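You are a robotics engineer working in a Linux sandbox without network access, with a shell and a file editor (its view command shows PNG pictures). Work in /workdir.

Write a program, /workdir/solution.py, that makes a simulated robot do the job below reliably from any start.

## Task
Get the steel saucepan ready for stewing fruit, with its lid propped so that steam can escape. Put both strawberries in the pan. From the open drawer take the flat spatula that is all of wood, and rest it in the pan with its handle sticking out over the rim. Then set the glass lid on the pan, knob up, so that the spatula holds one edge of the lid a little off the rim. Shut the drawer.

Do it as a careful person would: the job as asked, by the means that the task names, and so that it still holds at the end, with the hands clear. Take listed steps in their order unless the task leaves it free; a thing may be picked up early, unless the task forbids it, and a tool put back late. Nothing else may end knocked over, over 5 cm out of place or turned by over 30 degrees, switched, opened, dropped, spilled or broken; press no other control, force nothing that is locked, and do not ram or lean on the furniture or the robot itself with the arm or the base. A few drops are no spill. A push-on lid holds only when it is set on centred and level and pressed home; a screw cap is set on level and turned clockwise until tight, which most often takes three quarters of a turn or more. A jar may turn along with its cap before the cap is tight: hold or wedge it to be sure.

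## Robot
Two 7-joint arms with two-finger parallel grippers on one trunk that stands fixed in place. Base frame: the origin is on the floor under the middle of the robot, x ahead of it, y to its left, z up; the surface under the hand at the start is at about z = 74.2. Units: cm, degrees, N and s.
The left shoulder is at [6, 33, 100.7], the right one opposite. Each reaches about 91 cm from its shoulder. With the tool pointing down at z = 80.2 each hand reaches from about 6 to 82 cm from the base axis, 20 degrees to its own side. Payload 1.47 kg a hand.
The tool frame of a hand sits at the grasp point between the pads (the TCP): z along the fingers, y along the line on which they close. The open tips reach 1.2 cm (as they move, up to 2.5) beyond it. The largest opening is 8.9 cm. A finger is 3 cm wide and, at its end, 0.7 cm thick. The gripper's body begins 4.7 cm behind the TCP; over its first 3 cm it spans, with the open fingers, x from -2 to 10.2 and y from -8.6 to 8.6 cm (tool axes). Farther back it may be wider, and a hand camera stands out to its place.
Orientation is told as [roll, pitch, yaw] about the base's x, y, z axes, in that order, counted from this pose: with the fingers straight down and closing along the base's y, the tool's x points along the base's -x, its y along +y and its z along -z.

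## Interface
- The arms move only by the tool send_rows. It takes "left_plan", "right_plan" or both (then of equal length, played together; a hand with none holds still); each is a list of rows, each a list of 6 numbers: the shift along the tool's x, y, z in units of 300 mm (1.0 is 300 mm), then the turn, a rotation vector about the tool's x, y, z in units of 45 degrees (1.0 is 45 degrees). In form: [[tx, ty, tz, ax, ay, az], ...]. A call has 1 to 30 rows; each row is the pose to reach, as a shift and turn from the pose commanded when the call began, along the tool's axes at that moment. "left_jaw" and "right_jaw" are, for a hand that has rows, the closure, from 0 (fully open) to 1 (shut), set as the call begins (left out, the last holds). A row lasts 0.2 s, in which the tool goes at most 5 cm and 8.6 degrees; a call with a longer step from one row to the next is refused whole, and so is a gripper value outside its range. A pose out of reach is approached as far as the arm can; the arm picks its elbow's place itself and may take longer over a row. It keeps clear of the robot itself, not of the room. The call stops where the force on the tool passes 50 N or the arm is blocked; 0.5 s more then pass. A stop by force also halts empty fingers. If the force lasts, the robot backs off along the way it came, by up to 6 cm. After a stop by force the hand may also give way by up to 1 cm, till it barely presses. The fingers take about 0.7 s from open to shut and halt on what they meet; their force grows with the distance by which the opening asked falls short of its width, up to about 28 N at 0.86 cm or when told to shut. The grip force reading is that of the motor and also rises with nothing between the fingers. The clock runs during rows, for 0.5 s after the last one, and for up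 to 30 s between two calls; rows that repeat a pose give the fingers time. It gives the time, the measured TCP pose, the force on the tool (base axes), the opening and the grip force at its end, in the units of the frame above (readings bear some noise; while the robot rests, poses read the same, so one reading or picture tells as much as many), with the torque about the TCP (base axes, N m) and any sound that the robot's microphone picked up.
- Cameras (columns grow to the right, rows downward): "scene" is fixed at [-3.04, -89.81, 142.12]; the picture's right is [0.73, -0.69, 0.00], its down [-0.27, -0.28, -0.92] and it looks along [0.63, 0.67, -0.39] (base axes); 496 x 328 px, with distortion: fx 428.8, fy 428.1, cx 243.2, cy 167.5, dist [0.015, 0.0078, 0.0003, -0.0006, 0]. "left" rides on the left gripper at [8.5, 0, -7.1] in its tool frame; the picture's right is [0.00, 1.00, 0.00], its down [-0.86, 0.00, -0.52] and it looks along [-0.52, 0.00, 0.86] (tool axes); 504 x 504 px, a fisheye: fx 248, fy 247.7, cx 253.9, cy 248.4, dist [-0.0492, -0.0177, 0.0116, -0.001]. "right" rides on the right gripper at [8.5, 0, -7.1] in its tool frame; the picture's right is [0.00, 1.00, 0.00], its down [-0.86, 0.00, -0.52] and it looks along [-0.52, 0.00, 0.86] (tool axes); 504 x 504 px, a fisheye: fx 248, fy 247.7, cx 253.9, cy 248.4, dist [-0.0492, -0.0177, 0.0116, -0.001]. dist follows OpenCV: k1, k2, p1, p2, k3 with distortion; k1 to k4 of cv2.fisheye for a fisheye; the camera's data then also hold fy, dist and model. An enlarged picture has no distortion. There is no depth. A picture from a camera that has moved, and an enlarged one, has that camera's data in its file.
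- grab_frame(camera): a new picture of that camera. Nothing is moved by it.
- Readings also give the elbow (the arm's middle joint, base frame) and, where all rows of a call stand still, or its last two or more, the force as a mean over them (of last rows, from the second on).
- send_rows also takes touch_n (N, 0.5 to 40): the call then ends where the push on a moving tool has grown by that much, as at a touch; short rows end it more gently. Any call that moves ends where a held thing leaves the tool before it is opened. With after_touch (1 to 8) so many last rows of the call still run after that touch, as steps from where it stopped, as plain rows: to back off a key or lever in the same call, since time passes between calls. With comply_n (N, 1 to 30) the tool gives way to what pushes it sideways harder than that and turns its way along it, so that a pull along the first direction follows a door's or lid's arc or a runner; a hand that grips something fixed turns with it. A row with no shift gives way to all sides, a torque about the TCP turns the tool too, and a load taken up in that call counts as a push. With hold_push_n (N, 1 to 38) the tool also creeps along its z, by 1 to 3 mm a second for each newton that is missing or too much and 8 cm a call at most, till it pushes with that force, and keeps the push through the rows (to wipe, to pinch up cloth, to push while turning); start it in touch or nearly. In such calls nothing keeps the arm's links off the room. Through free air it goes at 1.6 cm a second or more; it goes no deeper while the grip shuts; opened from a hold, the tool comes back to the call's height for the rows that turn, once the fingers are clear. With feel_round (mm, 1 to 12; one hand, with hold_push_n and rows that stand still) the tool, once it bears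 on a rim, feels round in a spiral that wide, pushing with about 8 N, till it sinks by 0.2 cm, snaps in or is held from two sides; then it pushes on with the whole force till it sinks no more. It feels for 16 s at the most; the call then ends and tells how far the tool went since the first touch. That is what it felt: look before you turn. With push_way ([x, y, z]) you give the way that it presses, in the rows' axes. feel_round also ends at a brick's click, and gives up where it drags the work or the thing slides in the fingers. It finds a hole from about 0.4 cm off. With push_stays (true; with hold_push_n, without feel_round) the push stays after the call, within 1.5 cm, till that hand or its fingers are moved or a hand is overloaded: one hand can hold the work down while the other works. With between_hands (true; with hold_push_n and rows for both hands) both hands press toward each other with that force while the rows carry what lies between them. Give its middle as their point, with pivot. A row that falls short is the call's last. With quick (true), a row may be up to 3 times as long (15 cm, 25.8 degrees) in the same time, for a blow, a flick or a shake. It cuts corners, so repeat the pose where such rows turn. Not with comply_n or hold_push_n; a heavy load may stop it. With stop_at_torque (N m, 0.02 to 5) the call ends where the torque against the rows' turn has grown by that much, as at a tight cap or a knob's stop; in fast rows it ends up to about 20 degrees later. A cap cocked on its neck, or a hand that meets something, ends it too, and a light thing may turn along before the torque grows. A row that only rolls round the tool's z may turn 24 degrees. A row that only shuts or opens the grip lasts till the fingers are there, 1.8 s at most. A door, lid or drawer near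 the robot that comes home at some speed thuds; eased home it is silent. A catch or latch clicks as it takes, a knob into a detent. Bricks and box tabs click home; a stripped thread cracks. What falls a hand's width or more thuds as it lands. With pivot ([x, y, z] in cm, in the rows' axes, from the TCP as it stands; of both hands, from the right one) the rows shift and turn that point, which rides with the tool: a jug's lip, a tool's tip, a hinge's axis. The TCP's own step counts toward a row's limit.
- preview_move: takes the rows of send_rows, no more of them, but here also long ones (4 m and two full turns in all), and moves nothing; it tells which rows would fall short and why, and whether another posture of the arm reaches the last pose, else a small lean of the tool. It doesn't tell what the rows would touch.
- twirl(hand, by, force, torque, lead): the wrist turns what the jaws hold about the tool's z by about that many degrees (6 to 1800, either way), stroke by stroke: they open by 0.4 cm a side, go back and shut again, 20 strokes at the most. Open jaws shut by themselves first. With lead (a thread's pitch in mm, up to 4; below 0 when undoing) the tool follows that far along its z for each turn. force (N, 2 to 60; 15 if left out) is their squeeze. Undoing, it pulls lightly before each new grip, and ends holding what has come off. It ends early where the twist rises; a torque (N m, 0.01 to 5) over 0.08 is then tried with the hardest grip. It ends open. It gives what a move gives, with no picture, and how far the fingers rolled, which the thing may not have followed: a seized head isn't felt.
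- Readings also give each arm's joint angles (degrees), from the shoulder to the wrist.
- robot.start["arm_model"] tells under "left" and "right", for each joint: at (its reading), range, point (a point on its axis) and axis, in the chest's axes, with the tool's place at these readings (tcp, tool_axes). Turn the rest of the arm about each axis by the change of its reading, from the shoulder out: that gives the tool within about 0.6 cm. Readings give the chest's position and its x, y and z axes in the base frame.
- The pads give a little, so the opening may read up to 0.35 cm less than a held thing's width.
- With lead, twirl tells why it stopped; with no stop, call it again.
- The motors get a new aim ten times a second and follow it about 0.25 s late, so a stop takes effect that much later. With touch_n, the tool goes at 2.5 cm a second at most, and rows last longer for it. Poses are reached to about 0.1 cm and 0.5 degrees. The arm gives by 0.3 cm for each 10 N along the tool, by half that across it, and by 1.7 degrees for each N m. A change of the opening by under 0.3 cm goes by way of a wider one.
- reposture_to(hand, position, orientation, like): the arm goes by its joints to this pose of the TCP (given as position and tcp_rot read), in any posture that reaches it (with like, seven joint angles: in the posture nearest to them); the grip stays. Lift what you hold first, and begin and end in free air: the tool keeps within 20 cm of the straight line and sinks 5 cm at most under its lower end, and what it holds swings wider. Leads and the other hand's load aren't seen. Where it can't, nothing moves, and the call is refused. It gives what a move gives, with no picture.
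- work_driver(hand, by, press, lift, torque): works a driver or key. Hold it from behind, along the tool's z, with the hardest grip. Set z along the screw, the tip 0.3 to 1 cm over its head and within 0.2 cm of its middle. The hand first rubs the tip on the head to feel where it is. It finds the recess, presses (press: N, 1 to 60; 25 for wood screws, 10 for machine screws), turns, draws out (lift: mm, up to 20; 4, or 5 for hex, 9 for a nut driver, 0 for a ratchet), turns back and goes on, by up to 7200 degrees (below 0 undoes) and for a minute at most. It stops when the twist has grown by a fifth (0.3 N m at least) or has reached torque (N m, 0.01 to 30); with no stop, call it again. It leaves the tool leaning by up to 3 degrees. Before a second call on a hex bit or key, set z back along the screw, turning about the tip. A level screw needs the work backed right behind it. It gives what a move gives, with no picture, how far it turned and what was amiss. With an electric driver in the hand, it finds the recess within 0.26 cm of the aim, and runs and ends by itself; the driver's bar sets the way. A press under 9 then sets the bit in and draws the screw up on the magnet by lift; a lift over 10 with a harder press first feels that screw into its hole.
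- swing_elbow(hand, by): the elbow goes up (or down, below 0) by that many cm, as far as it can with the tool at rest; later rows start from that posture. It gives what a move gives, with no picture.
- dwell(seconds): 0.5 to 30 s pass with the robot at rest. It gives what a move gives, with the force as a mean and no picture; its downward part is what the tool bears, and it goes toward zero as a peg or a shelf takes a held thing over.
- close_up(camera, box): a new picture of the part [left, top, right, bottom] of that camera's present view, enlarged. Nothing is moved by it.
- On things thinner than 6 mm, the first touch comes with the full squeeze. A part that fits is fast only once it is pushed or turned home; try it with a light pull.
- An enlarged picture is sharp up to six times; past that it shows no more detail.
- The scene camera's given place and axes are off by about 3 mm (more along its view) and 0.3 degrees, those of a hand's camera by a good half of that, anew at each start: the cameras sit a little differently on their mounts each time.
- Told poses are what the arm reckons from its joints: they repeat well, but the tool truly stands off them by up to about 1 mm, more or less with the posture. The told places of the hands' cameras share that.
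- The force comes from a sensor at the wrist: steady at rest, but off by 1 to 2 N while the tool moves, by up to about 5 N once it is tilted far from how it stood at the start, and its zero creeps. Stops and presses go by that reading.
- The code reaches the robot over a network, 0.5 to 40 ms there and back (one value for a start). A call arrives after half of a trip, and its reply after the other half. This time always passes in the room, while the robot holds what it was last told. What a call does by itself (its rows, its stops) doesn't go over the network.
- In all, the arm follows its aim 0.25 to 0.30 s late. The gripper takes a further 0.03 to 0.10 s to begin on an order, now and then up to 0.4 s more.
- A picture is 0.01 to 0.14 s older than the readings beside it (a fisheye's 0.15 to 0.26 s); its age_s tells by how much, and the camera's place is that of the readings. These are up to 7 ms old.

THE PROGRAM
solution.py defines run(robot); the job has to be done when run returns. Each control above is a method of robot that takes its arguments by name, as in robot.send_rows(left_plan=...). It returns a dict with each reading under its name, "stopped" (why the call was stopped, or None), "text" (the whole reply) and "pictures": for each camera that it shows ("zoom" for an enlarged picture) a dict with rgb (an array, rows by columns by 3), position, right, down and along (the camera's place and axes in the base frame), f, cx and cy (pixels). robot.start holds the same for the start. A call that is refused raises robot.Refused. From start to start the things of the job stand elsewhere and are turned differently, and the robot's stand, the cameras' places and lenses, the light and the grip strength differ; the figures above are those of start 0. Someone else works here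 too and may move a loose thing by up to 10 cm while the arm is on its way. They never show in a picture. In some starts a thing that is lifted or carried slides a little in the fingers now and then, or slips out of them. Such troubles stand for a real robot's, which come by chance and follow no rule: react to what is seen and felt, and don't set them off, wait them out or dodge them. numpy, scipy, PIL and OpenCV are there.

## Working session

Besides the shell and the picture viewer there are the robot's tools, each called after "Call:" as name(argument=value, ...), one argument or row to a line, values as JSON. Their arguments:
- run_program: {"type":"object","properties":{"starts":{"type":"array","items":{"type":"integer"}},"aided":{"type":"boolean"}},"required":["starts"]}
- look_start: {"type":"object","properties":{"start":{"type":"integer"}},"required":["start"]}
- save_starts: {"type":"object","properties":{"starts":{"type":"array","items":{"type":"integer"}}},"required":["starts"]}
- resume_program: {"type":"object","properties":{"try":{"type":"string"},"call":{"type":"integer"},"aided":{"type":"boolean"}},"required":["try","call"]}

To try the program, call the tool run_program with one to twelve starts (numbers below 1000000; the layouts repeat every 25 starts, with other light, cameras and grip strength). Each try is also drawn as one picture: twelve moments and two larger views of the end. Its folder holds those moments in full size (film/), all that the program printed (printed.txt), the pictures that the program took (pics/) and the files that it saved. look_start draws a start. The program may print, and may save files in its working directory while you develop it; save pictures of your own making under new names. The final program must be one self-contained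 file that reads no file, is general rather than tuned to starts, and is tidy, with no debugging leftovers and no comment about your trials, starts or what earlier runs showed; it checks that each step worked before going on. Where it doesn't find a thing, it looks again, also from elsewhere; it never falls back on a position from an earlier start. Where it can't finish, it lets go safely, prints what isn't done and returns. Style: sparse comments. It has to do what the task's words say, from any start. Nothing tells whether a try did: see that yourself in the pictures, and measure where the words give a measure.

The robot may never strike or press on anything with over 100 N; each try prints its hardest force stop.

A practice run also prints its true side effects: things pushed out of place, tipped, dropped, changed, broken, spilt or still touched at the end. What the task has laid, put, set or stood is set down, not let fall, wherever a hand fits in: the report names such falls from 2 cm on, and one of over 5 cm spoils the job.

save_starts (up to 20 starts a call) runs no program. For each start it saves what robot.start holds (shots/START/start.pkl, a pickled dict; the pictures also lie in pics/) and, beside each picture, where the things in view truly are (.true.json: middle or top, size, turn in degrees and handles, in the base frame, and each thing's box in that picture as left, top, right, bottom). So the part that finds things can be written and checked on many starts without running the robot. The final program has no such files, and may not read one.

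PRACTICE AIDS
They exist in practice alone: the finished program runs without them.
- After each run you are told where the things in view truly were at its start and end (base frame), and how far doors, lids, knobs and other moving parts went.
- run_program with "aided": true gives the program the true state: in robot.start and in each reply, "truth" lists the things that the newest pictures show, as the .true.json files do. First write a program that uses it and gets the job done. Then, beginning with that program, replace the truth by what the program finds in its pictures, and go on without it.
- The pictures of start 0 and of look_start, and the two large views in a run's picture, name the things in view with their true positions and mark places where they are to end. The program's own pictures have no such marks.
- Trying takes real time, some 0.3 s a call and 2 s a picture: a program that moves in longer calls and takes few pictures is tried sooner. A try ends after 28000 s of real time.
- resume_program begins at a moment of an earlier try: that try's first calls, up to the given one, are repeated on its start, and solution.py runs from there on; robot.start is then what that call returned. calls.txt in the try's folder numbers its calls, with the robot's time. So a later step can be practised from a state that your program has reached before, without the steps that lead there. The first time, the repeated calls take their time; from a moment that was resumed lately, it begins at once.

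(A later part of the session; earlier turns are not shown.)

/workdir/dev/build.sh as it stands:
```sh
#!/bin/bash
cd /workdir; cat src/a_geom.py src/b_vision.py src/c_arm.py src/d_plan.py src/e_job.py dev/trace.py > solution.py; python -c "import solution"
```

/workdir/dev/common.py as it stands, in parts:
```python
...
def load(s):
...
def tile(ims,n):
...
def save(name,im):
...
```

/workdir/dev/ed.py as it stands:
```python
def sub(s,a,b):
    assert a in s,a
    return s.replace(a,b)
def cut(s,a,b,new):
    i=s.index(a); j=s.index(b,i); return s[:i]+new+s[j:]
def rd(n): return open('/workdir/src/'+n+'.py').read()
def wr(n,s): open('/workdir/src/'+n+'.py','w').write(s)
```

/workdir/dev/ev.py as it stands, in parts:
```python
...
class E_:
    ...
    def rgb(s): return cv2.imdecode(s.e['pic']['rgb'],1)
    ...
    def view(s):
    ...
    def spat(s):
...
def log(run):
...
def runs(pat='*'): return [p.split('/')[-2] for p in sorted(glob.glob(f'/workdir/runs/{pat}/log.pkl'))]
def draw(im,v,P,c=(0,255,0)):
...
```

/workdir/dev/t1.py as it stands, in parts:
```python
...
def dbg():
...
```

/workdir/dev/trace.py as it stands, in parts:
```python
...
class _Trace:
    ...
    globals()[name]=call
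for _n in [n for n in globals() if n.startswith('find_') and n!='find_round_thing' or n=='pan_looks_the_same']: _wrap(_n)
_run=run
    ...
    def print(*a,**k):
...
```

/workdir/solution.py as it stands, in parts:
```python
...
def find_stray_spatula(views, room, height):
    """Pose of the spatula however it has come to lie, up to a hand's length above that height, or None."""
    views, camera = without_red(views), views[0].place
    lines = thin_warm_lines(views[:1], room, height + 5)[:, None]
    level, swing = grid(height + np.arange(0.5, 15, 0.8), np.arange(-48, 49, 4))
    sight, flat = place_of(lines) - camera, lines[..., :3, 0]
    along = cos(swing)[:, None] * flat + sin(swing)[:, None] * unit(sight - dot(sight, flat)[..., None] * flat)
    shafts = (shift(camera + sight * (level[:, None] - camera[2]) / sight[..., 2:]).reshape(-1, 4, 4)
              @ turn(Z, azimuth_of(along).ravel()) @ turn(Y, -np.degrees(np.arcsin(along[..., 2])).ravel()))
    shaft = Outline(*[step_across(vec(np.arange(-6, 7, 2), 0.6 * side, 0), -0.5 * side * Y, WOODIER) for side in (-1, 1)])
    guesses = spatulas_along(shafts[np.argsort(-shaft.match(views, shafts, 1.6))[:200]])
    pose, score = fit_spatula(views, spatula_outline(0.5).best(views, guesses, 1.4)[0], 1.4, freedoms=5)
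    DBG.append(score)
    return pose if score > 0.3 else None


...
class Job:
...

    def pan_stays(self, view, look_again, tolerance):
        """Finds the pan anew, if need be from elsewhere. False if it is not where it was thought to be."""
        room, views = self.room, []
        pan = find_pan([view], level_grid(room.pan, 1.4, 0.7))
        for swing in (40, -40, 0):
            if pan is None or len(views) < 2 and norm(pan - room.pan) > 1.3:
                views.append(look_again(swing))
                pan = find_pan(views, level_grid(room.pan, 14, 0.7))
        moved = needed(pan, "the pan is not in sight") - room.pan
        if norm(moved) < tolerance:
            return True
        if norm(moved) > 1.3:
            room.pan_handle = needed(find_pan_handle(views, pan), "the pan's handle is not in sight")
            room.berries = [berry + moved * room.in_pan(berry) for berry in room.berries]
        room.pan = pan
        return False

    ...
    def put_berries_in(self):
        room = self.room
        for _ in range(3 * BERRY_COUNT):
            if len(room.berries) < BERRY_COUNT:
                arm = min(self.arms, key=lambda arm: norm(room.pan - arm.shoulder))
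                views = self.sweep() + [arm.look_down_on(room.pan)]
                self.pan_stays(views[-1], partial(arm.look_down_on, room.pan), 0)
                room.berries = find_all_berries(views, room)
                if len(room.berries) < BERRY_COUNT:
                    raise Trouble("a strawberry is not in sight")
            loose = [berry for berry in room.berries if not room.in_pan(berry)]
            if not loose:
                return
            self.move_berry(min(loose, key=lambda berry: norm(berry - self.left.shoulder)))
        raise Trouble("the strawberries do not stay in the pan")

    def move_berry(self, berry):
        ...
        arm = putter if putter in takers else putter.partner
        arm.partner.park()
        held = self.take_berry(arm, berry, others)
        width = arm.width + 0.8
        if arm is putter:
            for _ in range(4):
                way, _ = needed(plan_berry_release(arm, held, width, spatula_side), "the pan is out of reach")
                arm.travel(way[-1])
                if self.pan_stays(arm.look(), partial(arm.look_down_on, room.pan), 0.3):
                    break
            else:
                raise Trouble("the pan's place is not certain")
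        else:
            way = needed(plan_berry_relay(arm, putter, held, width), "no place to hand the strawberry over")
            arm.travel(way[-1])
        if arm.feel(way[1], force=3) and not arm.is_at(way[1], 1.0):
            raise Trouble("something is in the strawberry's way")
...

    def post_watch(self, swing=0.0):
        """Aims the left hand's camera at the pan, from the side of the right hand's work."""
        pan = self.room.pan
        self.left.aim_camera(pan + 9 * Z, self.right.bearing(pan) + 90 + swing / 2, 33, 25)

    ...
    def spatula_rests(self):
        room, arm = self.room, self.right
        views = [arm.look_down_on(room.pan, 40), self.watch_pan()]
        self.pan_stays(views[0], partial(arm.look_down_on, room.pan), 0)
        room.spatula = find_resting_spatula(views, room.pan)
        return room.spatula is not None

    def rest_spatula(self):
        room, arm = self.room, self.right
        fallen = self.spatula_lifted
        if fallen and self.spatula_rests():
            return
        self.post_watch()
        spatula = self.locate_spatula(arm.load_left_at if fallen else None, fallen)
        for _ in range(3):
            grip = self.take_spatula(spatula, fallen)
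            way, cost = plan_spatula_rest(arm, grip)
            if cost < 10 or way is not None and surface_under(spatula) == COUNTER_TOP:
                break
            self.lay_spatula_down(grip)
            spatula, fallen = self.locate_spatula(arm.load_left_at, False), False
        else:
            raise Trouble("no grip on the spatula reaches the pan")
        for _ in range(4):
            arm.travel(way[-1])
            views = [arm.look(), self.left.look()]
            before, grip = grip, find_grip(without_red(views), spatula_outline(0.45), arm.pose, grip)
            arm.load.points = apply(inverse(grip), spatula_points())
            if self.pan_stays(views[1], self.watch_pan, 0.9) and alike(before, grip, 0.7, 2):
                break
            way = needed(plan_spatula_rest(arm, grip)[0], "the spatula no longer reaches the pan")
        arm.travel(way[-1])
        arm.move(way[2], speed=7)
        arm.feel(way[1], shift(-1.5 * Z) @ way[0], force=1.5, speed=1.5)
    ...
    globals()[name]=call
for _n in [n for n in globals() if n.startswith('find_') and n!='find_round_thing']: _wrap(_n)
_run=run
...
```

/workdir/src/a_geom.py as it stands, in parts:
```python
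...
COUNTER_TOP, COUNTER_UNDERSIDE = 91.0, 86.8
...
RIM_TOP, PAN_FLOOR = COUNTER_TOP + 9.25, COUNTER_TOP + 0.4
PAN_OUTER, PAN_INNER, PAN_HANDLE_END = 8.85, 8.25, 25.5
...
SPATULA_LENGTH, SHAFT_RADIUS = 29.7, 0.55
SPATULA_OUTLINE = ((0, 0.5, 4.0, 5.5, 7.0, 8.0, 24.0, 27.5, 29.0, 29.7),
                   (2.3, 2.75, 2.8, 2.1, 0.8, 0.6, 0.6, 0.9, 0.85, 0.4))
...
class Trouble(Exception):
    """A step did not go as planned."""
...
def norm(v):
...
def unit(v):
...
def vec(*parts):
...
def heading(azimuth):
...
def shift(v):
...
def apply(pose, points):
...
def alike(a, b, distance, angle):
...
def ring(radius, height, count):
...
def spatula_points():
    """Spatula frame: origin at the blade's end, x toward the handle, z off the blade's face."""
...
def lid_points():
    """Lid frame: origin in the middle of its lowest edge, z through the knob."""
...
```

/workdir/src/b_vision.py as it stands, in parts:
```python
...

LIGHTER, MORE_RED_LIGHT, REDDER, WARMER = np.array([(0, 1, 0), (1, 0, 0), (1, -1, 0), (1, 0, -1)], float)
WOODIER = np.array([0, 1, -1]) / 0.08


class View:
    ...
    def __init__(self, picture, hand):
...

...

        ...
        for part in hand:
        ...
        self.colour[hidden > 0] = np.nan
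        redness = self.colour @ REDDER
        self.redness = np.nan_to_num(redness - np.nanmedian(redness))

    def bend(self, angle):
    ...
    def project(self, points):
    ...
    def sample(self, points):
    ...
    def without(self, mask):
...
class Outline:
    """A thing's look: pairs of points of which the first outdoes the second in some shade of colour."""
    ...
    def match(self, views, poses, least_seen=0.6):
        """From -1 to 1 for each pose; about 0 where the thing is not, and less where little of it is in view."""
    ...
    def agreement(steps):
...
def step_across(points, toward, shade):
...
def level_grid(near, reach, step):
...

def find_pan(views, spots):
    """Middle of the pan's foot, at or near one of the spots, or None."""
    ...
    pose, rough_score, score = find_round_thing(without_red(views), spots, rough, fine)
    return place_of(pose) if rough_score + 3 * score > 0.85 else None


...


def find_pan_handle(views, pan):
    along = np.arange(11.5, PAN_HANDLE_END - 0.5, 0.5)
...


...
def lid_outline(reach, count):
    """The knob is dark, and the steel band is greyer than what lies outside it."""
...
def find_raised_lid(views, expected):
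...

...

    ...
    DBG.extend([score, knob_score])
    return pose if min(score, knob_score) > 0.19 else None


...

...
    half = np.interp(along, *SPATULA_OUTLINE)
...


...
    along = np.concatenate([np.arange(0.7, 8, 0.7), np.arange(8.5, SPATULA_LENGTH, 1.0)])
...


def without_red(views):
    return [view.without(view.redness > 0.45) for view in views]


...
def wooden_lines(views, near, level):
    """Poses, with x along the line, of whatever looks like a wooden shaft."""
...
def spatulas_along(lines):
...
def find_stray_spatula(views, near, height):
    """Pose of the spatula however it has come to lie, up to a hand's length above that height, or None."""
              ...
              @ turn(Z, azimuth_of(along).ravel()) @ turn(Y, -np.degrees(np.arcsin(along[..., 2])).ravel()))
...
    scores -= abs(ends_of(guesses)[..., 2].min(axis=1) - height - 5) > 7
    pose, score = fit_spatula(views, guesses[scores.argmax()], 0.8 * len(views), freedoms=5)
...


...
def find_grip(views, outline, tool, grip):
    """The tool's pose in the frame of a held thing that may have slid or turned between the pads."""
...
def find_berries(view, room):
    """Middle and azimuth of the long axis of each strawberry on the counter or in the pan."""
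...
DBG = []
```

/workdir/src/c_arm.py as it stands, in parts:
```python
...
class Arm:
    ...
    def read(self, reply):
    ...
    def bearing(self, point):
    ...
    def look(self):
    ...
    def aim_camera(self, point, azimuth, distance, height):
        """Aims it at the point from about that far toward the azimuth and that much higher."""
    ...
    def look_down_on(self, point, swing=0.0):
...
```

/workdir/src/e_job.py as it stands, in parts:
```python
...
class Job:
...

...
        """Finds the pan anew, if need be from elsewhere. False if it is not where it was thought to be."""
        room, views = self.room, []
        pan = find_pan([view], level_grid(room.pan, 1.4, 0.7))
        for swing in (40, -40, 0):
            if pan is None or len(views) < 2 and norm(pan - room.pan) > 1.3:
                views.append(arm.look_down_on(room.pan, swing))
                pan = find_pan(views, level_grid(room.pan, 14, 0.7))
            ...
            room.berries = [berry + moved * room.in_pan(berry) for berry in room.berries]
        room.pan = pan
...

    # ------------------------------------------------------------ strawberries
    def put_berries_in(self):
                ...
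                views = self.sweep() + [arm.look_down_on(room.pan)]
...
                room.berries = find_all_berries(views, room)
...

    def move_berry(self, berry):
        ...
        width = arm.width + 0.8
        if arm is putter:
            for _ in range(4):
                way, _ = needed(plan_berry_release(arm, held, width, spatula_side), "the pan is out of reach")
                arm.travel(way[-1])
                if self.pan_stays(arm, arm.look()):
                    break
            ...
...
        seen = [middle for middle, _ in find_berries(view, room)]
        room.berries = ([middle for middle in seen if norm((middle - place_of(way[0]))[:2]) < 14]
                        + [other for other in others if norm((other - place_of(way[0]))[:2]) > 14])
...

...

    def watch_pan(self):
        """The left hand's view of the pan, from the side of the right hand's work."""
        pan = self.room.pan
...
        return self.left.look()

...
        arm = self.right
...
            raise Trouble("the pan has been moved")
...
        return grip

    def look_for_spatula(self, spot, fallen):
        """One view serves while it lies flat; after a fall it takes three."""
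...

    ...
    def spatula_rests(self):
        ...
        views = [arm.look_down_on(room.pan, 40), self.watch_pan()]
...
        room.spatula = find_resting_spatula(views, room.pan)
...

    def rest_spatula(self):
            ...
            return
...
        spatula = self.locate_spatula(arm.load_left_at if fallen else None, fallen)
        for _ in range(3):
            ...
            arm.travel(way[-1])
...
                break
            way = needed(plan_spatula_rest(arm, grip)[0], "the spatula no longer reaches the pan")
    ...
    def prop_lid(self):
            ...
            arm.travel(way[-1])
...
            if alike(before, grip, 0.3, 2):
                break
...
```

```bash
cd /workdir; python - <<'E'
exec(open('/workdir/dev/ed.py').read())
s=rd('b_vision')
s=sub(s,'def find_pan(views, spots, least=0.85):','def find_pan(views, spots):')
s=sub(s,"rough_score + 3 * score > least","rough_score + 3 * score > 0.85")
s=sub(s,"def find_pan_handle",'''def pan_looks_the_same(before, now, pan):
    rim = [pan + ring(PAN_OUTER + side * 0.5, RIM_TOP - COUNTER_TOP, 72) for side in (1, -1)]
    a, b = (np.nan_to_num(Outline.agreement((view.sample(rim[0]) - view.sample(rim[1])) / 0.3)) for view in (before, now))
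    DBG.append(np.sum(a * b) / np.sqrt(np.sum(a * a) * np.sum(b * b)))
    return np.sum(a * b) > 0.4 * np.sqrt(np.sum(a * a) * np.sum(b * b))


def find_pan_handle''')
s=cut(s,"def spatula_outline","def without_red",'''def spatula_edge(along, side, reach):
    half = np.interp(along, *SPATULA_OUTLINE)
    return step_across(vec(along, side * half, 0), reach * unit(vec(np.gradient(half, along), -side, 0)), WOODIER)


def spatula_outline(reach, sides=(-1, 1)):
    along = np.concatenate([np.arange(0.7, 8, 0.7), np.arange(8.5, SPATULA_LENGTH, 1.0)])
    return Outline(*[spatula_edge(along, side, reach) for side in sides],
                   step_across(vec(0, np.linspace(-1.5, 1.5, 5), 0), 1.5 * reach * X, WOODIER),
                   step_across(vec(SPATULA_LENGTH, np.linspace(-0.3, 0.3, 5), 0), -1.5 * reach * X, WOODIER))


''')
s=cut(s,"    shaft = Outline(*[step_across(vec(np.arange(-6","    scores -= abs",'''    edges = [Outline(spatula_edge(np.arange(10, 23, 2), side, 0.5)) for side in (-1, 1)]
    scores = np.min([edge.match(views, shafts @ shift(-16 * X), len(views)) for edge in edges], axis=0)
    guesses = spatulas_along(shafts[np.argsort(-scores)[:200]])
    scores = np.min([spatula_outline(0.5, [side]).match(views, guesses, len(views)) for side in (-1, 1)], axis=0)
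''')
s=sub(s,"min(score, knob_score) > 0.18","min(score, knob_score) > 0.19")
wr('b_vision',s)
s=rd('e_job')
s=sub(s,"pan = find_pan([view], level_grid(room.pan, 10.5, 0.7), least=0.35)","pan = find_pan([view], level_grid(room.pan, 1.4, 0.7))")
s=sub(s,"def pan_stays(self, view, look_again, tolerance):","def pan_stays(self, arm, view):")
s=sub(s,"look_again(swing)","arm.look_down_on(room.pan, swing)")
s=sub(s,'''        if norm(moved) < tolerance:
            return True
''','')
s=sub(s,'''        room.pan = pan
        return False
''','''        room.pan = pan
        return norm(moved) < 0.3
''')
s=sub(s,"self.pan_stays(views[-1], partial(arm.look_down_on, room.pan), 0)","self.pan_stays(arm, views[-1])")
s=sub(s,"self.pan_stays(arm.look(), partial(arm.look_down_on, room.pan), 0.3)","self.pan_stays(arm, arm.look())")
s=sub(s,"self.pan_stays(views[0], partial(arm.look_down_on, room.pan), 0)","self.pan_stays(arm, views[0])")
s=sub(s,'''        seen = [middle for middle, _ in find_berries(view, room)]
''','''        if arm is putter:
            self.pan_stays(arm, view)
        seen = [middle for middle, _ in find_berries(view, room)]
''')
s=cut(s,"    def post_watch","    def look_for_spatula",'''    def watch_pan(self):
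        """The left hand's view of the pan, from the side of the right hand's work."""
        pan = self.room.pan
        self.left.aim_camera(pan + 9 * Z, self.right.bearing(pan) + 90, 33, 25)
        return self.left.look()

    def check_load(self, outline, points, grip, pan_view):
        """Looks at the right hand's load over the pan. Gives the grip as it is now."""
        arm = self.right
        views = without_red([arm.look(), self.left.look()])
        if not pan_looks_the_same(pan_view, views[1], self.room.pan):
            raise Trouble("the pan has been moved")
        grip = find_grip(views, outline, arm.pose, grip)
        arm.load.points = apply(inverse(grip), points)
        return grip

''')
s=sub(s,'''        self.post_watch()
        spatula =''','''        pan_view = self.watch_pan()
        spatula =''')
s=cut(s,"            views = [arm.look(), self.left.look()]\n            before, grip = grip, find_grip(without","                break",'''            before, grip = grip, self.check_load(spatula_outline(0.45), spatula_points(), grip, pan_view)
            if alike(before, grip, 0.7, 2):
''')
s=sub(s,'''        self.post_watch()
        grip =''','''        pan_view = self.watch_pan()
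        grip =''')
s=cut(s,"            views = [arm.look(), self.left.look()]\n            before, grip = grip, find_grip(views","            if alike(before, grip, 0.3",'''            before, grip = grip, self.check_load(lid_outline(0.25, 60), lid_points(), grip, pan_view)
''')
wr('e_job',s)
s=open('dev/trace.py').read()
s=s.replace("and n!='find_round_thing']","and n!='find_round_thing' or n=='pan_looks_the_same']")
open('dev/trace.py','w').write(s)
E
cat > dev/t3.py <<'E'
exec(open('/workdir/dev/off.py').read()); exec(open('/workdir/dev/t1.py').read().split("if __name__")[0].split('\n',1)[1])
def e3(p,c,k): return 'None' if p is None else str(np.round(apply(p,k[None])[0]-c,1))
for run in runs('022*'):
    L=log(run); o=[run]; r=L[5].room
    for w in ('rest_spatula/look','prop_lid/look'):
      for e in [e for e in L if e.who==w and e.cam=='left'][:1]:
        ref=[f for f in L if f.n<e.n and 'watch_pan' in f.who][-1]
        pan_looks_the_same(ref.view,e.view,r.pan)
        for d,a in ((2,30),(3,140),(4,250),(6,0),(9,200)):
            v=copy(e.view); v.place=v.place+d*heading(a); pan_looks_the_same(ref.view,v,r.pan)
        o+=[dbg()]
    S=[e for e in L if 'spatula_rests' in e.who][:2]
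    if S:
        V=[e.view for e in S]; T=S[-1].T; t=time.time()
        o+=['straysp',e3(find_stray_spatula(V,r.pan,COUNTER_TOP),T['wooden spatula']['centre'],14.85*X),dbg()]
    print(*o)
E
timeout 500 python dev/t3.py; dev/build.sh
```

```text
022_start0 (0.89 -0.08 0.15 -0.27 0.14 -0.06) (0.94 0.08 0.08 -0.13 0.03 0.05) straysp [35.9 32.7 30.3] (0.41)
022_start10 (0.98 -0.07 0.39 0.04 0.01 0.12) straysp [-0.2  0.1  0.1] (0.62)
022_start11 (0.99 -0.02 0.37 -0.07 -0.17 0.06) (0.96 -0.07 -0.10 -0.08 0.22 0.10) straysp [-0.1 -0.1  0. ] (0.62)
022_start12 (0.97 -0.38 0.12 -0.48 -0.12 -0.43) (0.89 -0.10 -0.10 -0.40 -0.10 -0.36) straysp [ 0.  -0.  -0.1] (0.57)
022_start17 (0.98 -0.05 0.24 -0.01 0.17 -0.06) straysp None (0.34)
022_start3 (0.96 -0.41 0.18 -0.34 0.07 -0.30) (0.92 0.19 0.07 -0.25 -0.18 -0.14) straysp [-0.5 -0.7  0.3] (0.54)
022_start4 (0.95 -0.10 -0.04 -0.34 -0.13 0.03) (0.94 0.16 -0.20 -0.14 -0.34 -0.02) straysp [18.8 23.9  1.4] (0.52)
022_start5 (0.97 0.08 0.30 -0.22 -0.33 0.19) (0.90 -0.01 -0.27 -0.17 0.01 0.21) straysp [12.6 18.4  3.2] (0.50)
022_start6 (0.98 -0.24 0.10 0.02 -0.03 0.16) (0.95 -0.12 -0.13 0.11 -0.03 0.26) straysp [17.6 39.6  8. ] (0.44)
022_start7 (0.88 -0.16 0.16 -0.37 0.17 -0.39) (0.82 0.16 0.07 -0.06 -0.12 -0.07) straysp [ 0.1 -0.3  0.6] (0.61)
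022_start8 (0.96 0.11 0.00 -0.41 -0.24 -0.03) (0.94 -0.01 -0.24 -0.32 0.01 0.15) straysp [19.6 23.1  0.9] (0.44)
022_start9 (0.95 0.14 -0.02 0.03 0.07 -0.11) straysp [ 0.1 -0.4 -0.1] (0.59)
```

```bash
cd /workdir; sed -i 's/np.sum(a \* b) > 0.4 \*/np.sum(a * b) > 0.55 */' src/b_vision.py; cat > dev/t3.py <<'E'
exec(open('/workdir/dev/off.py').read())
ims=[]
for run in ('022_start0','022_start4','022_start5'):
    L=log(run); r=L[5].room
    S=[e for e in L if 'spatula_rests' in e.who][:2]; V=[e.view for e in S]
    ln=wooden_lines(without_red(V)[:1],r.pan,96); p=find_stray_spatula(V,r.pan,COUNTER_TOP)
    im=draw(S[0].rgb.copy(),V[0],apply(ln,vec(np.arange(-6,6.1,1),0,0)))
    ims.append(draw(im,V[0],apply(p,spatula_points()),(0,0,255)))
save('a.png',tile(ims,3)[:380])
E
python dev/t3.py
```

```text
(no output)
```

View /workdir/v/a.png

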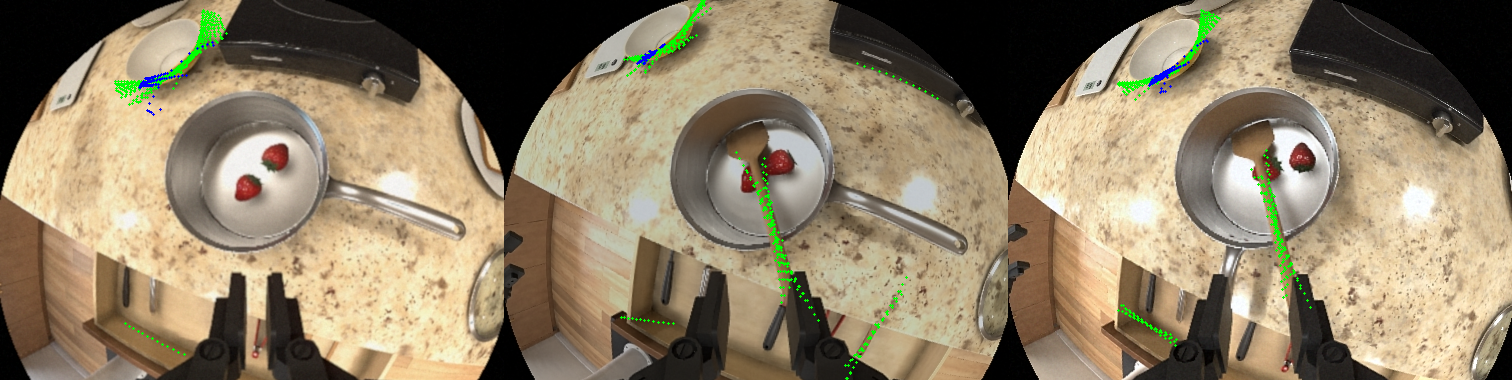

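```bash
cd /workdir; python - <<'E'
exec(open('/workdir/dev/ed.py').read())
s=rd('b_vision')
s=sub(s,'''LIGHTER, MORE_RED_LIGHT, REDDER, WARMER = np.array([(0, 1, 0), (1, 0, 0), (1, -1, 0), (1, 0, -1)], float)
WOODIER = np.array([0, 1, -1]) / 0.08
''','''LIGHTER, MORE_RED_LIGHT = np.array([(0, 1, 0), (1, 0, 0)], float)
REDDER, YELLOWER, WARMER = np.array([(1, -1, 0), (0, 1, -1), (1, 0, -1)], float)
WOODIER = YELLOWER / 0.08
''')
s=sub(s,'''        redness = self.colour @ REDDER
        self.redness = np.nan_to_num(redness - np.nanmedian(redness))
''','''        self.redness, self.yellowness = (np.nan_to_num(tint - np.nanmedian(tint))
                                         for tint in (self.colour @ REDDER, self.colour @ YELLOWER))
''')
s=sub(s,"view.without(view.redness > 0.45) for","view.without((view.redness > 0.45) | (view.yellowness > 0.65)) for")
s=s.replace("without_red","without_bright_colours")
s=sub(s,"shafts[np.argsort(-scores)[:200]]","shafts[np.argsort(-scores)[:300]]")
wr('b_vision',s)
wr('e_job',rd('e_job').replace("without_red","without_bright_colours"))
E
cat > dev/t3.py <<'E'
exec(open('/workdir/dev/off.py').read()); exec(open('/workdir/dev/t1.py').read().split("if __name__")[0].split('\n',1)[1])
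def e3(p,c,k): return 'None' if p is None else str(np.round(apply(p,k[None])[0]-c,1))
for run in runs('022*'):
    L=log(run); o=[run[9:]]; r=L[5].room
    S=[e for e in L if 'spatula_rests' in e.who][:2]
    if S:
        V=[e.view for e in S]; T=S[-1].T; t=time.time()
        u=np.int32(V[0].project(apply(S[0].spat(),vec(np.arange(1,20),0,0)))).clip(0,503)
        o+=[e3(find_stray_spatula(V,r.pan,COUNTER_TOP),T['wooden spatula']['centre'],14.85*X),dbg(),'%.2f %.2f'%(V[0].yellowness[u[:,1],u[:,0]].max(),np.median(V[0].redness[u[:,1],u[:,0]]))]
    print(*o,end='; ')
E
timeout 500 python dev/t3.py; dev/build.sh
```

```text
0 None (0.29) 0.13 0.00; 10 [-0.2  0.1  0.1] (0.62) 0.21 0.17; 11 [-0.1 -0.1  0. ] (0.62) 0.20 0.15; 12 [ 0.  -0.  -0.1] (0.57) 0.17 0.14; 17 None (0.34) 0.16 0.06; 3 [-0.5 -0.7  0.3] (0.54) 0.17 0.12; 4 [ 0.1 -0.1 -0.1] (0.56) 0.19 0.15; 5 [-0.2 -0.1  0.3] (0.57) 0.19 0.14; 6 [-0.1  0.3  0.1] (0.42) 0.17 0.14; 7 [ 0.1 -0.3  0.6] (0.61) 0.20 0.19; 8 [ 0.  -0.2 -0.1] (0.57) 0.20 0.14; 9 [ 0.1 -0.4 -0.1] (0.59) 0.16 0.15; 
```

Call:
run_program(
  starts=[9,10,13,14,15,16,17,18,19,20,21,23],
  aided=true,
)

```text
start 9: the program crashed; ended at 237 s after 171 calls; force stops 0; side effects: wooden spatula is still touched; picture: runs/023_start9/film.png
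truly, at the start (base frame, cm): strawberry middle [65.6, 11.5, 92.6], turned -71.0 degrees; saucepan middle [82.0, -0.9, 95.9], turned 86.0 degrees; strawberry middle [72.0, 34.7, 92.3], turned -158.0 degrees; wooden spatula middle [59.0, -22.0, 74.8], turned 0.0 degrees; centre top drawer middle [55.7, 4.3, 76.5], slid to 30.0 (shut 0.0, open 46.0); saucepan lid middle [78.5, -35.3, 93.9], turned 151.0 degrees
truly, at the end (base frame, cm): strawberry middle [84.1, -7.7, 92.6], turned -145.0 degrees; saucepan middle [82.0, -0.9, 95.9], turned 86.0 degrees; strawberry middle [80.5, -9.4, 92.8], turned -91.0 degrees; wooden spatula middle [72.4, -7.5, 104.8], turned -10.0 degrees; centre top drawer middle [55.7, 4.3, 76.5], slid to 30.0 (shut 0.0, open 46.0); saucepan lid middle [80.3, -29.0, 93.9], turned 151.0 degrees; cereal bowl middle [94.2, 27.0, 94.4], turned -90.0 degrees; tongs middle [59.6, -2.5, 75.7], turned 0.0 degrees; pastry brush middle [59.0, -14.0, 74.8], turned 0.0 degrees; slotted spoon middle [59.0, 7.0, 75.4], turned 0.0 degrees; portable cooktop heat dial middle [99.9, -11.0, 94.7], turned to 210.0 degrees (shut 210.0, open 0.0); whisk middle [59.0, 25.0, 76.9], turned 0.0 degrees; turner middle [59.0, 35.0, 75.2], turned 0.0 degrees
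truly, parts that move: centre top drawer slides from 0 (shut) to 460 (open) mm: 300 at the start, 300 to 300 on the way, 300 at the end; portable cooktop heat dial turns from 210 (shut) to 0 (open) degrees: 210 at the start, 210 to 210 on the way, 210 at the end; pepper mill head turns from 0 (shut) to 360 (open) degrees: 0 at the start, 0 to 0 on the way, 0 at the end; kitchen scale tare button slides from 0 (shut) to 2 (open) mm: -0 at the start, -0 to -0 on the way, -0 at the end; blender speed dial turns from 0 (shut) to 120 (open) degrees: 0 at the start, 0 to 0 on the way, 0 at the end; middle drawer slides from 0 (shut) to 460 (open) mm: 0 at the start, 0 to 0 on the way, 0 at the end; wide top drawer slides from 0 (shut) to 460 (open) mm: 0 at the start, 0 to 0 on the way, 0 at the end; toaster cancel button slides from 0 (shut) to 2 (open) mm: -0 at the start, -0 to -0 on the way, -0 at the end
Traceback (most recent call last):
numpy._core._exceptions._UFuncOutputCastingError: Cannot cast ufunc 'multiply' output from dtype('float64') to dtype('bool') with casting rule 'same_kind'

During handling of the above exception, another exception occurred:

Traceback (most recent call last):
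  File "solution.py", line 1682, in run
    try: _run(t)
         ~~~~^^^
  File "solution.py", line 1616, in run
    while steps and job.complete(steps[0][0]):
                    ~~~~~~~~~~~~^^^^^^^^^^^^^
  File "solution.py", line 1175, in complete
    step()
    ~~~~^^
  File "solution.py", line 1415, in rest_spatula
    before, grip = grip, self.check_load(spatula_outline(0.45), spatula_points(), grip, pan_view)
                         ~~~~~~~~~~~~~~~^^^^^^^^^^^^^^^^^^^^^^^^^^^^^^^^^^^^^^^^^^^^^^^^^^^^^^^^^
  File "solution.py", line 1356, in check_load
    if not pan_looks_the_same(pan_view, views[1], self.room.pan):
           ~~~~~~~~~~~~~~~~~~^^^^^^^^^^^^^^^^^^^^^^^^^^^^^^^^^^^
  File "solution.py", line 1670, in call
    TR.note('    SEE',name[5:],_show(v),'|',*['%.2f'%d for d in DBG[:6]]); return r
                               ~~~~~^^^
  File "solution.py", line 1664, in _show
    return 'None' if v is None else str(np.round(v,1).tolist())
                                        ~~~~~~~~^^^^^
numpy._core._exceptions._UFuncOutputCastingError: Cannot cast ufunc 'multiply' output from dtype('float64') to dtype('bool') with casting rule 'same_kind'

start 10: the program crashed; ended at 176 s after 125 calls; force stops 0; side effects: wooden spatula is still touched; picture: runs/023_start10/film.png
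truly, at the start (base frame, cm): strawberry middle [69.6, 55.7, 92.6], turned 134.0 degrees; saucepan middle [67.5, 10.4, 95.9], turned -107.0 degrees; strawberry middle [59.6, 54.3, 92.3], turned -85.0 degrees; wooden spatula middle [49.0, -22.0, 74.8], turned 0.0 degrees; centre top drawer middle [45.7, 4.3, 76.5], slid to 30.0 (shut 0.0, open 46.0); saucepan lid middle [69.6, -29.2, 93.9], turned -73.0 degrees
truly, at the end (base frame, cm): strawberry middle [72.7, 15.0, 92.6], turned 116.0 degrees; saucepan middle [67.5, 10.4, 95.9], turned -107.0 degrees; strawberry middle [68.8, 19.0, 92.8], turned -166.0 degrees; wooden spatula middle [63.4, 13.1, 104.3], turned 40.0 degrees; centre top drawer middle [45.7, 4.3, 76.5], slid to 30.0 (shut 0.0, open 46.0); saucepan lid middle [69.6, -29.2, 93.9], turned -73.0 degrees; slotted spoon middle [49.0, 7.0, 75.4], turned 0.0 degrees; tongs middle [49.6, -2.5, 75.7], turned 0.0 degrees; whisk middle [49.0, 25.0, 76.9], turned 0.0 degrees; turner middle [49.0, 35.0, 75.2], turned 0.0 degrees; pastry brush middle [49.0, -14.0, 74.8], turned 0.0 degrees; portable cooktop heat dial middle [89.9, -11.0, 94.7], turned to 210.0 degrees (shut 210.0, open 0.0)
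truly, parts that move: centre top drawer slides from 0 (shut) to 460 (open) mm: 300 at the start, 300 to 300 on the way, 300 at the end; kitchen scale tare button slides from 0 (shut) to 2 (open) mm: -0 at the start, -0 to -0 on the way, -0 at the end; left top drawer slides from 0 (shut) to 460 (open) mm: 0 at the start, 0 to 0 on the way, 0 at the end; portable cooktop heat dial turns from 210 (shut) to 0 (open) degrees: 210 at the start, 210 to 210 on the way, 210 at the end; blender speed dial turns from 0 (shut) to 120 (open) degrees: 0 at the start, 0 to 0 on the way, 0 at the end; wide top drawer slides from 0 (shut) to 460 (open) mm: 0 at the start, 0 to 0 on the way, 0 at the end; toaster cancel button slides from 0 (shut) to 2 (open) mm: -0 at the start, -0 to -0 on the way, -0 at the end; toaster browning dial turns from 0 (shut) to 250 (open) degrees: 100 at the start, 100 to 100 on the way, 100 at the end
Traceback (most recent call last):
numpy._core._exceptions._UFuncOutputCastingError: Cannot cast ufunc 'multiply' output from dtype('float64') to dtype('bool') with casting rule 'same_kind'

During handling of the above exception, another exception occurred:

Traceback (most recent call last):
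  File "solution.py", line 1682, in run
    try: _run(t)
         ~~~~^^^
  File "solution.py", line 1616, in run
    while steps and job.complete(steps[0][0]):
                    ~~~~~~~~~~~~^^^^^^^^^^^^^
  File "solution.py", line 1175, in complete
    step()
    ~~~~^^
  File "solution.py", line 1415, in rest_spatula
    before, grip = grip, self.check_load(spatula_outline(0.45), spatula_points(), grip, pan_view)
                         ~~~~~~~~~~~~~~~^^^^^^^^^^^^^^^^^^^^^^^^^^^^^^^^^^^^^^^^^^^^^^^^^^^^^^^^^
  File "solution.py", line 1356, in check_load
    if not pan_looks_the_same(pan_view, views[1], self.room.pan):
           ~~~~~~~~~~~~~~~~~~^^^^^^^^^^^^^^^^^^^^^^^^^^^^^^^^^^^
  File "solution.py", line 1670, in call
    TR.note('    SEE',name[5:],_show(v),'|',*['%.2f'%d for d in DBG[:6]]); return r
                               ~~~~~^^^
  File "solution.py", line 1664, in _show
    return 'None' if v is None else str(np.round(v,1).tolist())
                                        ~~~~~~~~^^^^^
numpy._core._exceptions._UFuncOutputCastingError: Cannot cast ufunc 'multiply' output from dtype('float64') to dtype('bool') with casting rule 'same_kind'

start 13: the program crashed; ended at 324 s after 228 calls; force stops 0; side effects: wooden spatula is still touched; picture: runs/023_start13/film.png
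truly, at the start (base frame, cm): strawberry middle [88.3, 9.3, 92.6], turned 127.0 degrees; saucepan middle [75.0, -12.6, 95.9], turned -165.0 degrees; strawberry middle [60.3, 43.9, 92.3], turned -82.0 degrees; wooden spatula middle [49.9, -30.3, 74.8], turned 5.0 degrees; centre top drawer middle [50.7, -0.7, 76.5], slid to 30.0 (shut 0.0, open 46.0); saucepan lid middle [68.0, -44.1, 93.9], turned -156.0 degrees
truly, at the end (base frame, cm): strawberry middle [84.3, -11.8, 92.7], turned -166.0 degrees; saucepan middle [75.0, -12.6, 95.9], turned -165.0 degrees; strawberry middle [88.3, -10.1, 92.8], turned -14.0 degrees; wooden spatula middle [77.5, -16.8, 104.7], turned 50.0 degrees; centre top drawer middle [50.8, -0.7, 76.5], slid to 29.91 (shut 0.0, open 46.0); saucepan lid middle [68.0, -44.1, 93.9], turned -156.0 degrees; portable cooktop heat dial middle [94.9, -16.0, 94.7], turned to 210.0 degrees (shut 210.0, open 0.0); cereal bowl middle [97.0, 25.2, 94.4], turned -90.0 degrees; slice of bread middle [98.4, -42.1, 92.3]; pastry brush middle [54.1, -19.0, 74.8], turned 0.0 degrees; side plate middle [98.5, -42.0, 92.0], turned -90.0 degrees; tongs middle [54.7, -7.5, 75.7], turned 0.0 degrees; blender speed dial middle [110.7, 32.0, 99.5], turned to 0.0 degrees (shut 0.0, open 120.0); whisk middle [54.1, 20.0, 76.9], turned 0.0 degrees; kitchen scale tare button middle [93.4, 52.5, 92.9], slid to -0.0 (shut 0.0, open 0.2)
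truly, parts that move: centre top drawer slides from 0 (shut) to 460 (open) mm: 300 at the start, 299.1 to 300 on the way, 299.1 at the end; kitchen scale tare button slides from 0 (shut) to 2 (open) mm: -0 at the start, -0 to -0 on the way, -0 at the end; left top drawer slides from 0 (shut) to 460 (open) mm: 0 at the start, 0 to 0 on the way, 0 at the end; portable cooktop heat dial turns from 210 (shut) to 0 (open) degrees: 210 at the start, 210 to 210 on the way, 210 at the end; pepper mill head turns from 0 (shut) to 360 (open) degrees: 0 at the start, 0 to 0 on the way, 0 at the end; blender speed dial turns from 0 (shut) to 120 (open) degrees: 0 at the start, 0 to 0 on the way, 0 at the end
 in sight
Traceback (most recent call last):
numpy._core._exceptions._UFuncOutputCastingError: Cannot cast ufunc 'multiply' output from dtype('float64') to dtype('bool') with casting rule 'same_kind'

During handling of the above exception, another exception occurred:

Traceback (most recent call last):
  File "solution.py", line 1682, in run
    try: _run(t)
         ~~~~^^^
  File "solution.py", line 1616, in run
    while steps and job.complete(steps[0][0]):
                    ~~~~~~~~~~~~^^^^^^^^^^^^^
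  File "solution.py", line 1175, in complete
    step()
    ~~~~^^
  File "solution.py", line 1415, in rest_spatula
    before, grip = grip, self.check_load(spatula_outline(0.45), spatula_points(), grip, pan_view)
                         ~~~~~~~~~~~~~~~^^^^^^^^^^^^^^^^^^^^^^^^^^^^^^^^^^^^^^^^^^^^^^^^^^^^^^^^^
  File "solution.py", line 1356, in check_load
    if not pan_looks_the_same(pan_view, views[1], self.room.pan):
           ~~~~~~~~~~~~~~~~~~^^^^^^^^^^^^^^^^^^^^^^^^^^^^^^^^^^^
  File "solution.py", line 1670, in call
    TR.note('    SEE',name[5:],_show(v),'|',*['%.2f'%d for d in DBG[:6]]); return r
                               ~~~~~^^^
  File "solution.py", line 1664, in _show
    return 'None' if v is None else str(np.round(v,1).tolist())
                                        ~~~~~~~~^^^^^
numpy._core._exceptions._UFuncOutputCastingError: Cannot cast ufunc 'multiply' output from dtype('float64') to dtype('bool') with casting rule 'same_kind'

start 14: the program crashed; ended at 166 s after 123 calls; force stops 0; side effects: wooden spatula is still touched; picture: runs/023_start14/film.png
truly, at the start (base frame, cm): strawberry middle [78.3, 39.8, 92.6], turned -47.0 degrees; saucepan middle [72.5, -13.9, 95.9], turned -32.0 degrees; strawberry middle [76.3, 48.1, 92.3], turned -18.0 degrees; wooden spatula middle [50.6, -26.2, 74.8], turned -178.0 degrees; centre top drawer middle [50.7, -0.7, 76.5], slid to 30.0 (shut 0.0, open 46.0); saucepan lid middle [69.2, -52.7, 93.9], turned 3.0 degrees
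truly, at the end (base frame, cm): strawberry middle [64.6, -12.4, 92.7], turned -87.0 degrees; saucepan middle [72.5, -13.9, 95.9], turned -32.0 degrees; strawberry middle [67.0, -10.3, 92.8], turned -66.0 degrees; wooden spatula middle [74.0, -11.1, 104.8], turned 170.0 degrees; centre top drawer middle [50.8, -0.7, 76.5], slid to 29.96 (shut 0.0, open 46.0); saucepan lid middle [69.2, -52.7, 93.9], turned 3.0 degrees; portable cooktop heat dial middle [94.9, -16.0, 94.7], turned to 210.0 degrees (shut 210.0, open 0.0); tongs middle [54.6, -7.5, 75.7], turned 0.0 degrees; pastry brush middle [54.0, -19.0, 74.8], turned 0.0 degrees; slotted spoon middle [54.0, 2.0, 75.4], turned 0.0 degrees; whisk middle [54.0, 20.0, 76.9], turned 0.0 degrees; turner middle [54.0, 30.0, 75.2], turned 0.0 degrees
truly, parts that move: centre top drawer slides from 0 (shut) to 460 (open) mm: 300 at the start, 299.6 to 300 on the way, 299.6 at the end; kitchen scale tare button slides from 0 (shut) to 2 (open) mm: -0 at the start, -0 to -0 on the way, -0 at the end; blender speed dial turns from 0 (shut) to 120 (open) degrees: 0 at the start, 0 to 0 on the way, 0 at the end; portable cooktop heat dial turns from 210 (shut) to 0 (open) degrees: 210 at the start, 210 to 210 on the way, 210 at the end; dial turns from 0 (shut) to 355 (open) degrees: 0 at the start, 0 to 0 on the way, 0 at the end
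Traceback (most recent call last):
numpy._core._exceptions._UFuncOutputCastingError: Cannot cast ufunc 'multiply' output from dtype('float64') to dtype('bool') with casting rule 'same_kind'

During handling of the above exception, another exception occurred:

Traceback (most recent call last):
  File "solution.py", line 1682, in run
    try: _run(t)
         ~~~~^^^
  File "solution.py", line 1616, in run
    while steps and job.complete(steps[0][0]):
                    ~~~~~~~~~~~~^^^^^^^^^^^^^
  File "solution.py", line 1175, in complete
    step()
    ~~~~^^
  File "solution.py", line 1415, in rest_spatula
    before, grip = grip, self.check_load(spatula_outline(0.45), spatula_points(), grip, pan_view)
                         ~~~~~~~~~~~~~~~^^^^^^^^^^^^^^^^^^^^^^^^^^^^^^^^^^^^^^^^^^^^^^^^^^^^^^^^^
  File "solution.py", line 1356, in check_load
    if not pan_looks_the_same(pan_view, views[1], self.room.pan):
           ~~~~~~~~~~~~~~~~~~^^^^^^^^^^^^^^^^^^^^^^^^^^^^^^^^^^^
  File "solution.py", line 1670, in call
    TR.note('    SEE',name[5:],_show(v),'|',*['%.2f'%d for d in DBG[:6]]); return r
                               ~~~~~^^^
  File "solution.py", line 1664, in _show
    return 'None' if v is None else str(np.round(v,1).tolist())
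                                        ~~~~~~~~^^^^^
numpy._core._exceptions._UFuncOutputCastingError: Cannot cast ufunc 'multiply' output from dtype('float64') to dtype('bool') with casting rule 'same_kind'

start 15: the program crashed; ended at 202 s after 138 calls; force stops 0; side effects: wooden spatula is still touched; picture: runs/023_start15/film.png
truly, at the start (base frame, cm): strawberry middle [64.4, 59.8, 92.6], turned -118.0 degrees; saucepan middle [67.7, 21.1, 95.9], turned -79.0 degrees; strawberry middle [78.3, 47.3, 92.3], turned -152.0 degrees; wooden spatula middle [44.7, -21.3, 74.8], turned -174.0 degrees; centre top drawer middle [45.7, 9.3, 76.5], slid to 30.0 (shut 0.0, open 46.0); saucepan lid middle [68.5, -22.3, 93.9], turned -154.0 degrees
truly, at the end (base frame, cm): strawberry middle [65.4, 29.7, 92.6], turned -156.0 degrees; saucepan middle [67.7, 21.1, 95.9], turned -79.0 degrees; strawberry middle [68.6, 27.4, 92.8], turned 120.0 degrees; wooden spatula middle [60.9, 22.6, 104.0], turned 50.0 degrees; centre top drawer middle [45.7, 9.3, 76.5], slid to 29.99 (shut 0.0, open 46.0); saucepan lid middle [68.5, -22.3, 93.9], turned -154.0 degrees; slotted spoon middle [49.0, 12.0, 75.4], turned 0.0 degrees; tongs middle [49.6, 2.5, 75.7], turned 0.0 degrees; whisk middle [49.0, 30.0, 76.9], turned 0.0 degrees; pastry brush middle [49.0, -9.0, 74.8], turned 0.0 degrees; turner middle [49.0, 40.0, 75.2], turned 0.0 degrees; portable cooktop heat dial middle [89.9, -6.0, 94.7], turned to 210.0 degrees (shut 210.0, open 0.0)
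truly, parts that move: centre top drawer slides from 0 (shut) to 460 (open) mm: 300 at the start, 299.9 to 300 on the way, 299.9 at the end; kitchen scale tare button slides from 0 (shut) to 2 (open) mm: -0 at the start, -0 to -0 on the way, -0 at the end; left top drawer slides from 0 (shut) to 460 (open) mm: 0 at the start, 0 to 0 on the way, 0 at the end; blender speed dial turns from 0 (shut) to 120 (open) degrees: 0 at the start, 0 to 0 on the way, 0 at the end; portable cooktop heat dial turns from 210 (shut) to 0 (open) degrees: 210 at the start, 210 to 210 on the way, 210 at the end; dial turns from 0 (shut) to 355 (open) degrees: 0 at the start, 0 to 0 on the way, 0 at the end; wide top drawer slides from 0 (shut) to 460 (open) mm: 0 at the start, 0 to 0 on the way, 0 at the end; toaster cancel button slides from 0 (shut) to 2 (open) mm: -0 at the start, -0 to -0 on the way, -0 at the end
Traceback (most recent call last):
numpy._core._exceptions._UFuncOutputCastingError: Cannot cast ufunc 'multiply' output from dtype('float64') to dtype('bool') with casting rule 'same_kind'

During handling of the above exception, another exception occurred:

Traceback (most recent call last):
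  File "solution.py", line 1682, in run
    try: _run(t)
         ~~~~^^^
  File "solution.py", line 1616, in run
    while steps and job.complete(steps[0][0]):
                    ~~~~~~~~~~~~^^^^^^^^^^^^^
  File "solution.py", line 1175, in complete
    step()
    ~~~~^^
  File "solution.py", line 1415, in rest_spatula
    before, grip = grip, self.check_load(spatula_outline(0.45), spatula_points(), grip, pan_view)
                         ~~~~~~~~~~~~~~~^^^^^^^^^^^^^^^^^^^^^^^^^^^^^^^^^^^^^^^^^^^^^^^^^^^^^^^^^
  File "solution.py", line 1356, in check_load
    if not pan_looks_the_same(pan_view, views[1], self.room.pan):
           ~~~~~~~~~~~~~~~~~~^^^^^^^^^^^^^^^^^^^^^^^^^^^^^^^^^^^
  File "solution.py", line 1670, in call
    TR.note('    SEE',name[5:],_show(v),'|',*['%.2f'%d for d in DBG[:6]]); return r
                               ~~~~~^^^
  File "solution.py", line 1664, in _show
    return 'None' if v is None else str(np.round(v,1).tolist())
                                        ~~~~~~~~^^^^^
numpy._core._exceptions._UFuncOutputCastingError: Cannot cast ufunc 'multiply' output from dtype('float64') to dtype('bool') with casting rule 'same_kind'

start 16: the program crashed; ended at 216 s after 147 calls; force stops 0; side effects: wooden spatula is still touched; picture: runs/023_start16/film.png
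truly, at the start (base frame, cm): strawberry middle [70.9, 15.8, 92.6], turned 86.0 degrees; saucepan middle [80.8, -8.3, 95.9], turned -97.0 degrees; strawberry middle [74.2, 36.3, 92.3], turned 87.0 degrees; wooden spatula middle [59.8, -30.7, 74.8], turned -5.0 degrees; centre top drawer middle [50.7, -0.7, 76.5], slid to 30.0 (shut 0.0, open 46.0); saucepan lid middle [67.8, -47.8, 93.9], turned 95.0 degrees
truly, at the end (base frame, cm): strawberry middle [80.1, 0.7, 93.2], turned -3.0 degrees; saucepan middle [80.8, -8.3, 95.9], turned -97.0 degrees; strawberry middle [85.1, -1.5, 92.8], turned 7.0 degrees; wooden spatula middle [74.7, -6.5, 104.8], turned 50.0 degrees; centre top drawer middle [50.7, -0.7, 76.5], slid to 29.99 (shut 0.0, open 46.0); saucepan lid middle [67.8, -47.8, 93.9], turned 95.0 degrees; portable cooktop heat dial middle [94.9, -16.0, 94.7], turned to 210.0 degrees (shut 210.0, open 0.0); pastry brush middle [54.0, -19.0, 74.8], turned 0.0 degrees; tongs middle [54.6, -7.5, 75.7], turned 0.0 degrees; cereal bowl middle [97.0, 26.2, 94.4], turned -90.0 degrees; slotted spoon middle [54.0, 2.0, 75.4], turned 0.0 degrees; turner middle [54.0, 30.0, 75.2], turned 0.0 degrees; kitchen scale tare button middle [93.4, 52.5, 92.9], slid to -0.0 (shut 0.0, open 0.2); whisk middle [54.0, 20.0, 76.9], turned 0.0 degrees; slice of bread middle [98.4, -42.1, 92.3]; side plate middle [98.5, -42.0, 92.0], turned -90.0 degrees
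truly, parts that move: centre top drawer slides from 0 (shut) to 460 (open) mm: 300 at the start, 299.9 to 300 on the way, 299.9 at the end; portable cooktop heat dial turns from 210 (shut) to 0 (open) degrees: 210 at the start, 210 to 210 on the way, 210 at the end; blender speed dial turns from 0 (shut) to 120 (open) degrees: 0 at the start, 0 to 0 on the way, 0 at the end; kitchen scale tare button slides from 0 (shut) to 2 (open) mm: -0 at the start, -0 to -0 on the way, -0 at the end; wide top drawer slides from 0 (shut) to 460 (open) mm: 0 at the start, 0 to 0 on the way, 0 at the end
Traceback (most recent call last):
numpy._core._exceptions._UFuncOutputCastingError: Cannot cast ufunc 'multiply' output from dtype('float64') to dtype('bool') with casting rule 'same_kind'

During handling of the above exception, another exception occurred:

Traceback (most recent call last):
  File "solution.py", line 1682, in run
    try: _run(t)
         ~~~~^^^
  File "solution.py", line 1616, in run
    while steps and job.complete(steps[0][0]):
                    ~~~~~~~~~~~~^^^^^^^^^^^^^
  File "solution.py", line 1175, in complete
    step()
    ~~~~^^
  File "solution.py", line 1415, in rest_spatula
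    before, grip = grip, self.check_load(spatula_outline(0.45), spatula_points(), grip, pan_view)
                         ~~~~~~~~~~~~~~~^^^^^^^^^^^^^^^^^^^^^^^^^^^^^^^^^^^^^^^^^^^^^^^^^^^^^^^^^
  File "solution.py", line 1356, in check_load
    if not pan_looks_the_same(pan_view, views[1], self.room.pan):
           ~~~~~~~~~~~~~~~~~~^^^^^^^^^^^^^^^^^^^^^^^^^^^^^^^^^^^
  File "solution.py", line 1670, in call
    TR.note('    SEE',name[5:],_show(v),'|',*['%.2f'%d for d in DBG[:6]]); return r
                               ~~~~~^^^
  File "solution.py", line 1664, in _show
    return 'None' if v is None else str(np.round(v,1).tolist())
                                        ~~~~~~~~^^^^^
numpy._core._exceptions._UFuncOutputCastingError: Cannot cast ufunc 'multiply' output from dtype('float64') to dtype('bool') with casting rule 'same_kind'

start 17: the program crashed; ended at 159 s after 114 calls; force stops 0; side effects: wooden spatula is still touched; picture: runs/023_start17/film.png
truly, at the start (base frame, cm): strawberry middle [56.4, 12.3, 92.6], turned -171.0 degrees; saucepan middle [68.7, -10.7, 95.9], turned 23.0 degrees; strawberry middle [64.9, 43.0, 92.3], turned 34.0 degrees; wooden spatula middle [47.3, -24.1, 74.8], turned -10.0 degrees; centre top drawer middle [45.7, 4.3, 76.5], slid to 30.0 (shut 0.0, open 46.0); saucepan lid middle [70.5, -51.5, 93.9], turned 106.0 degrees
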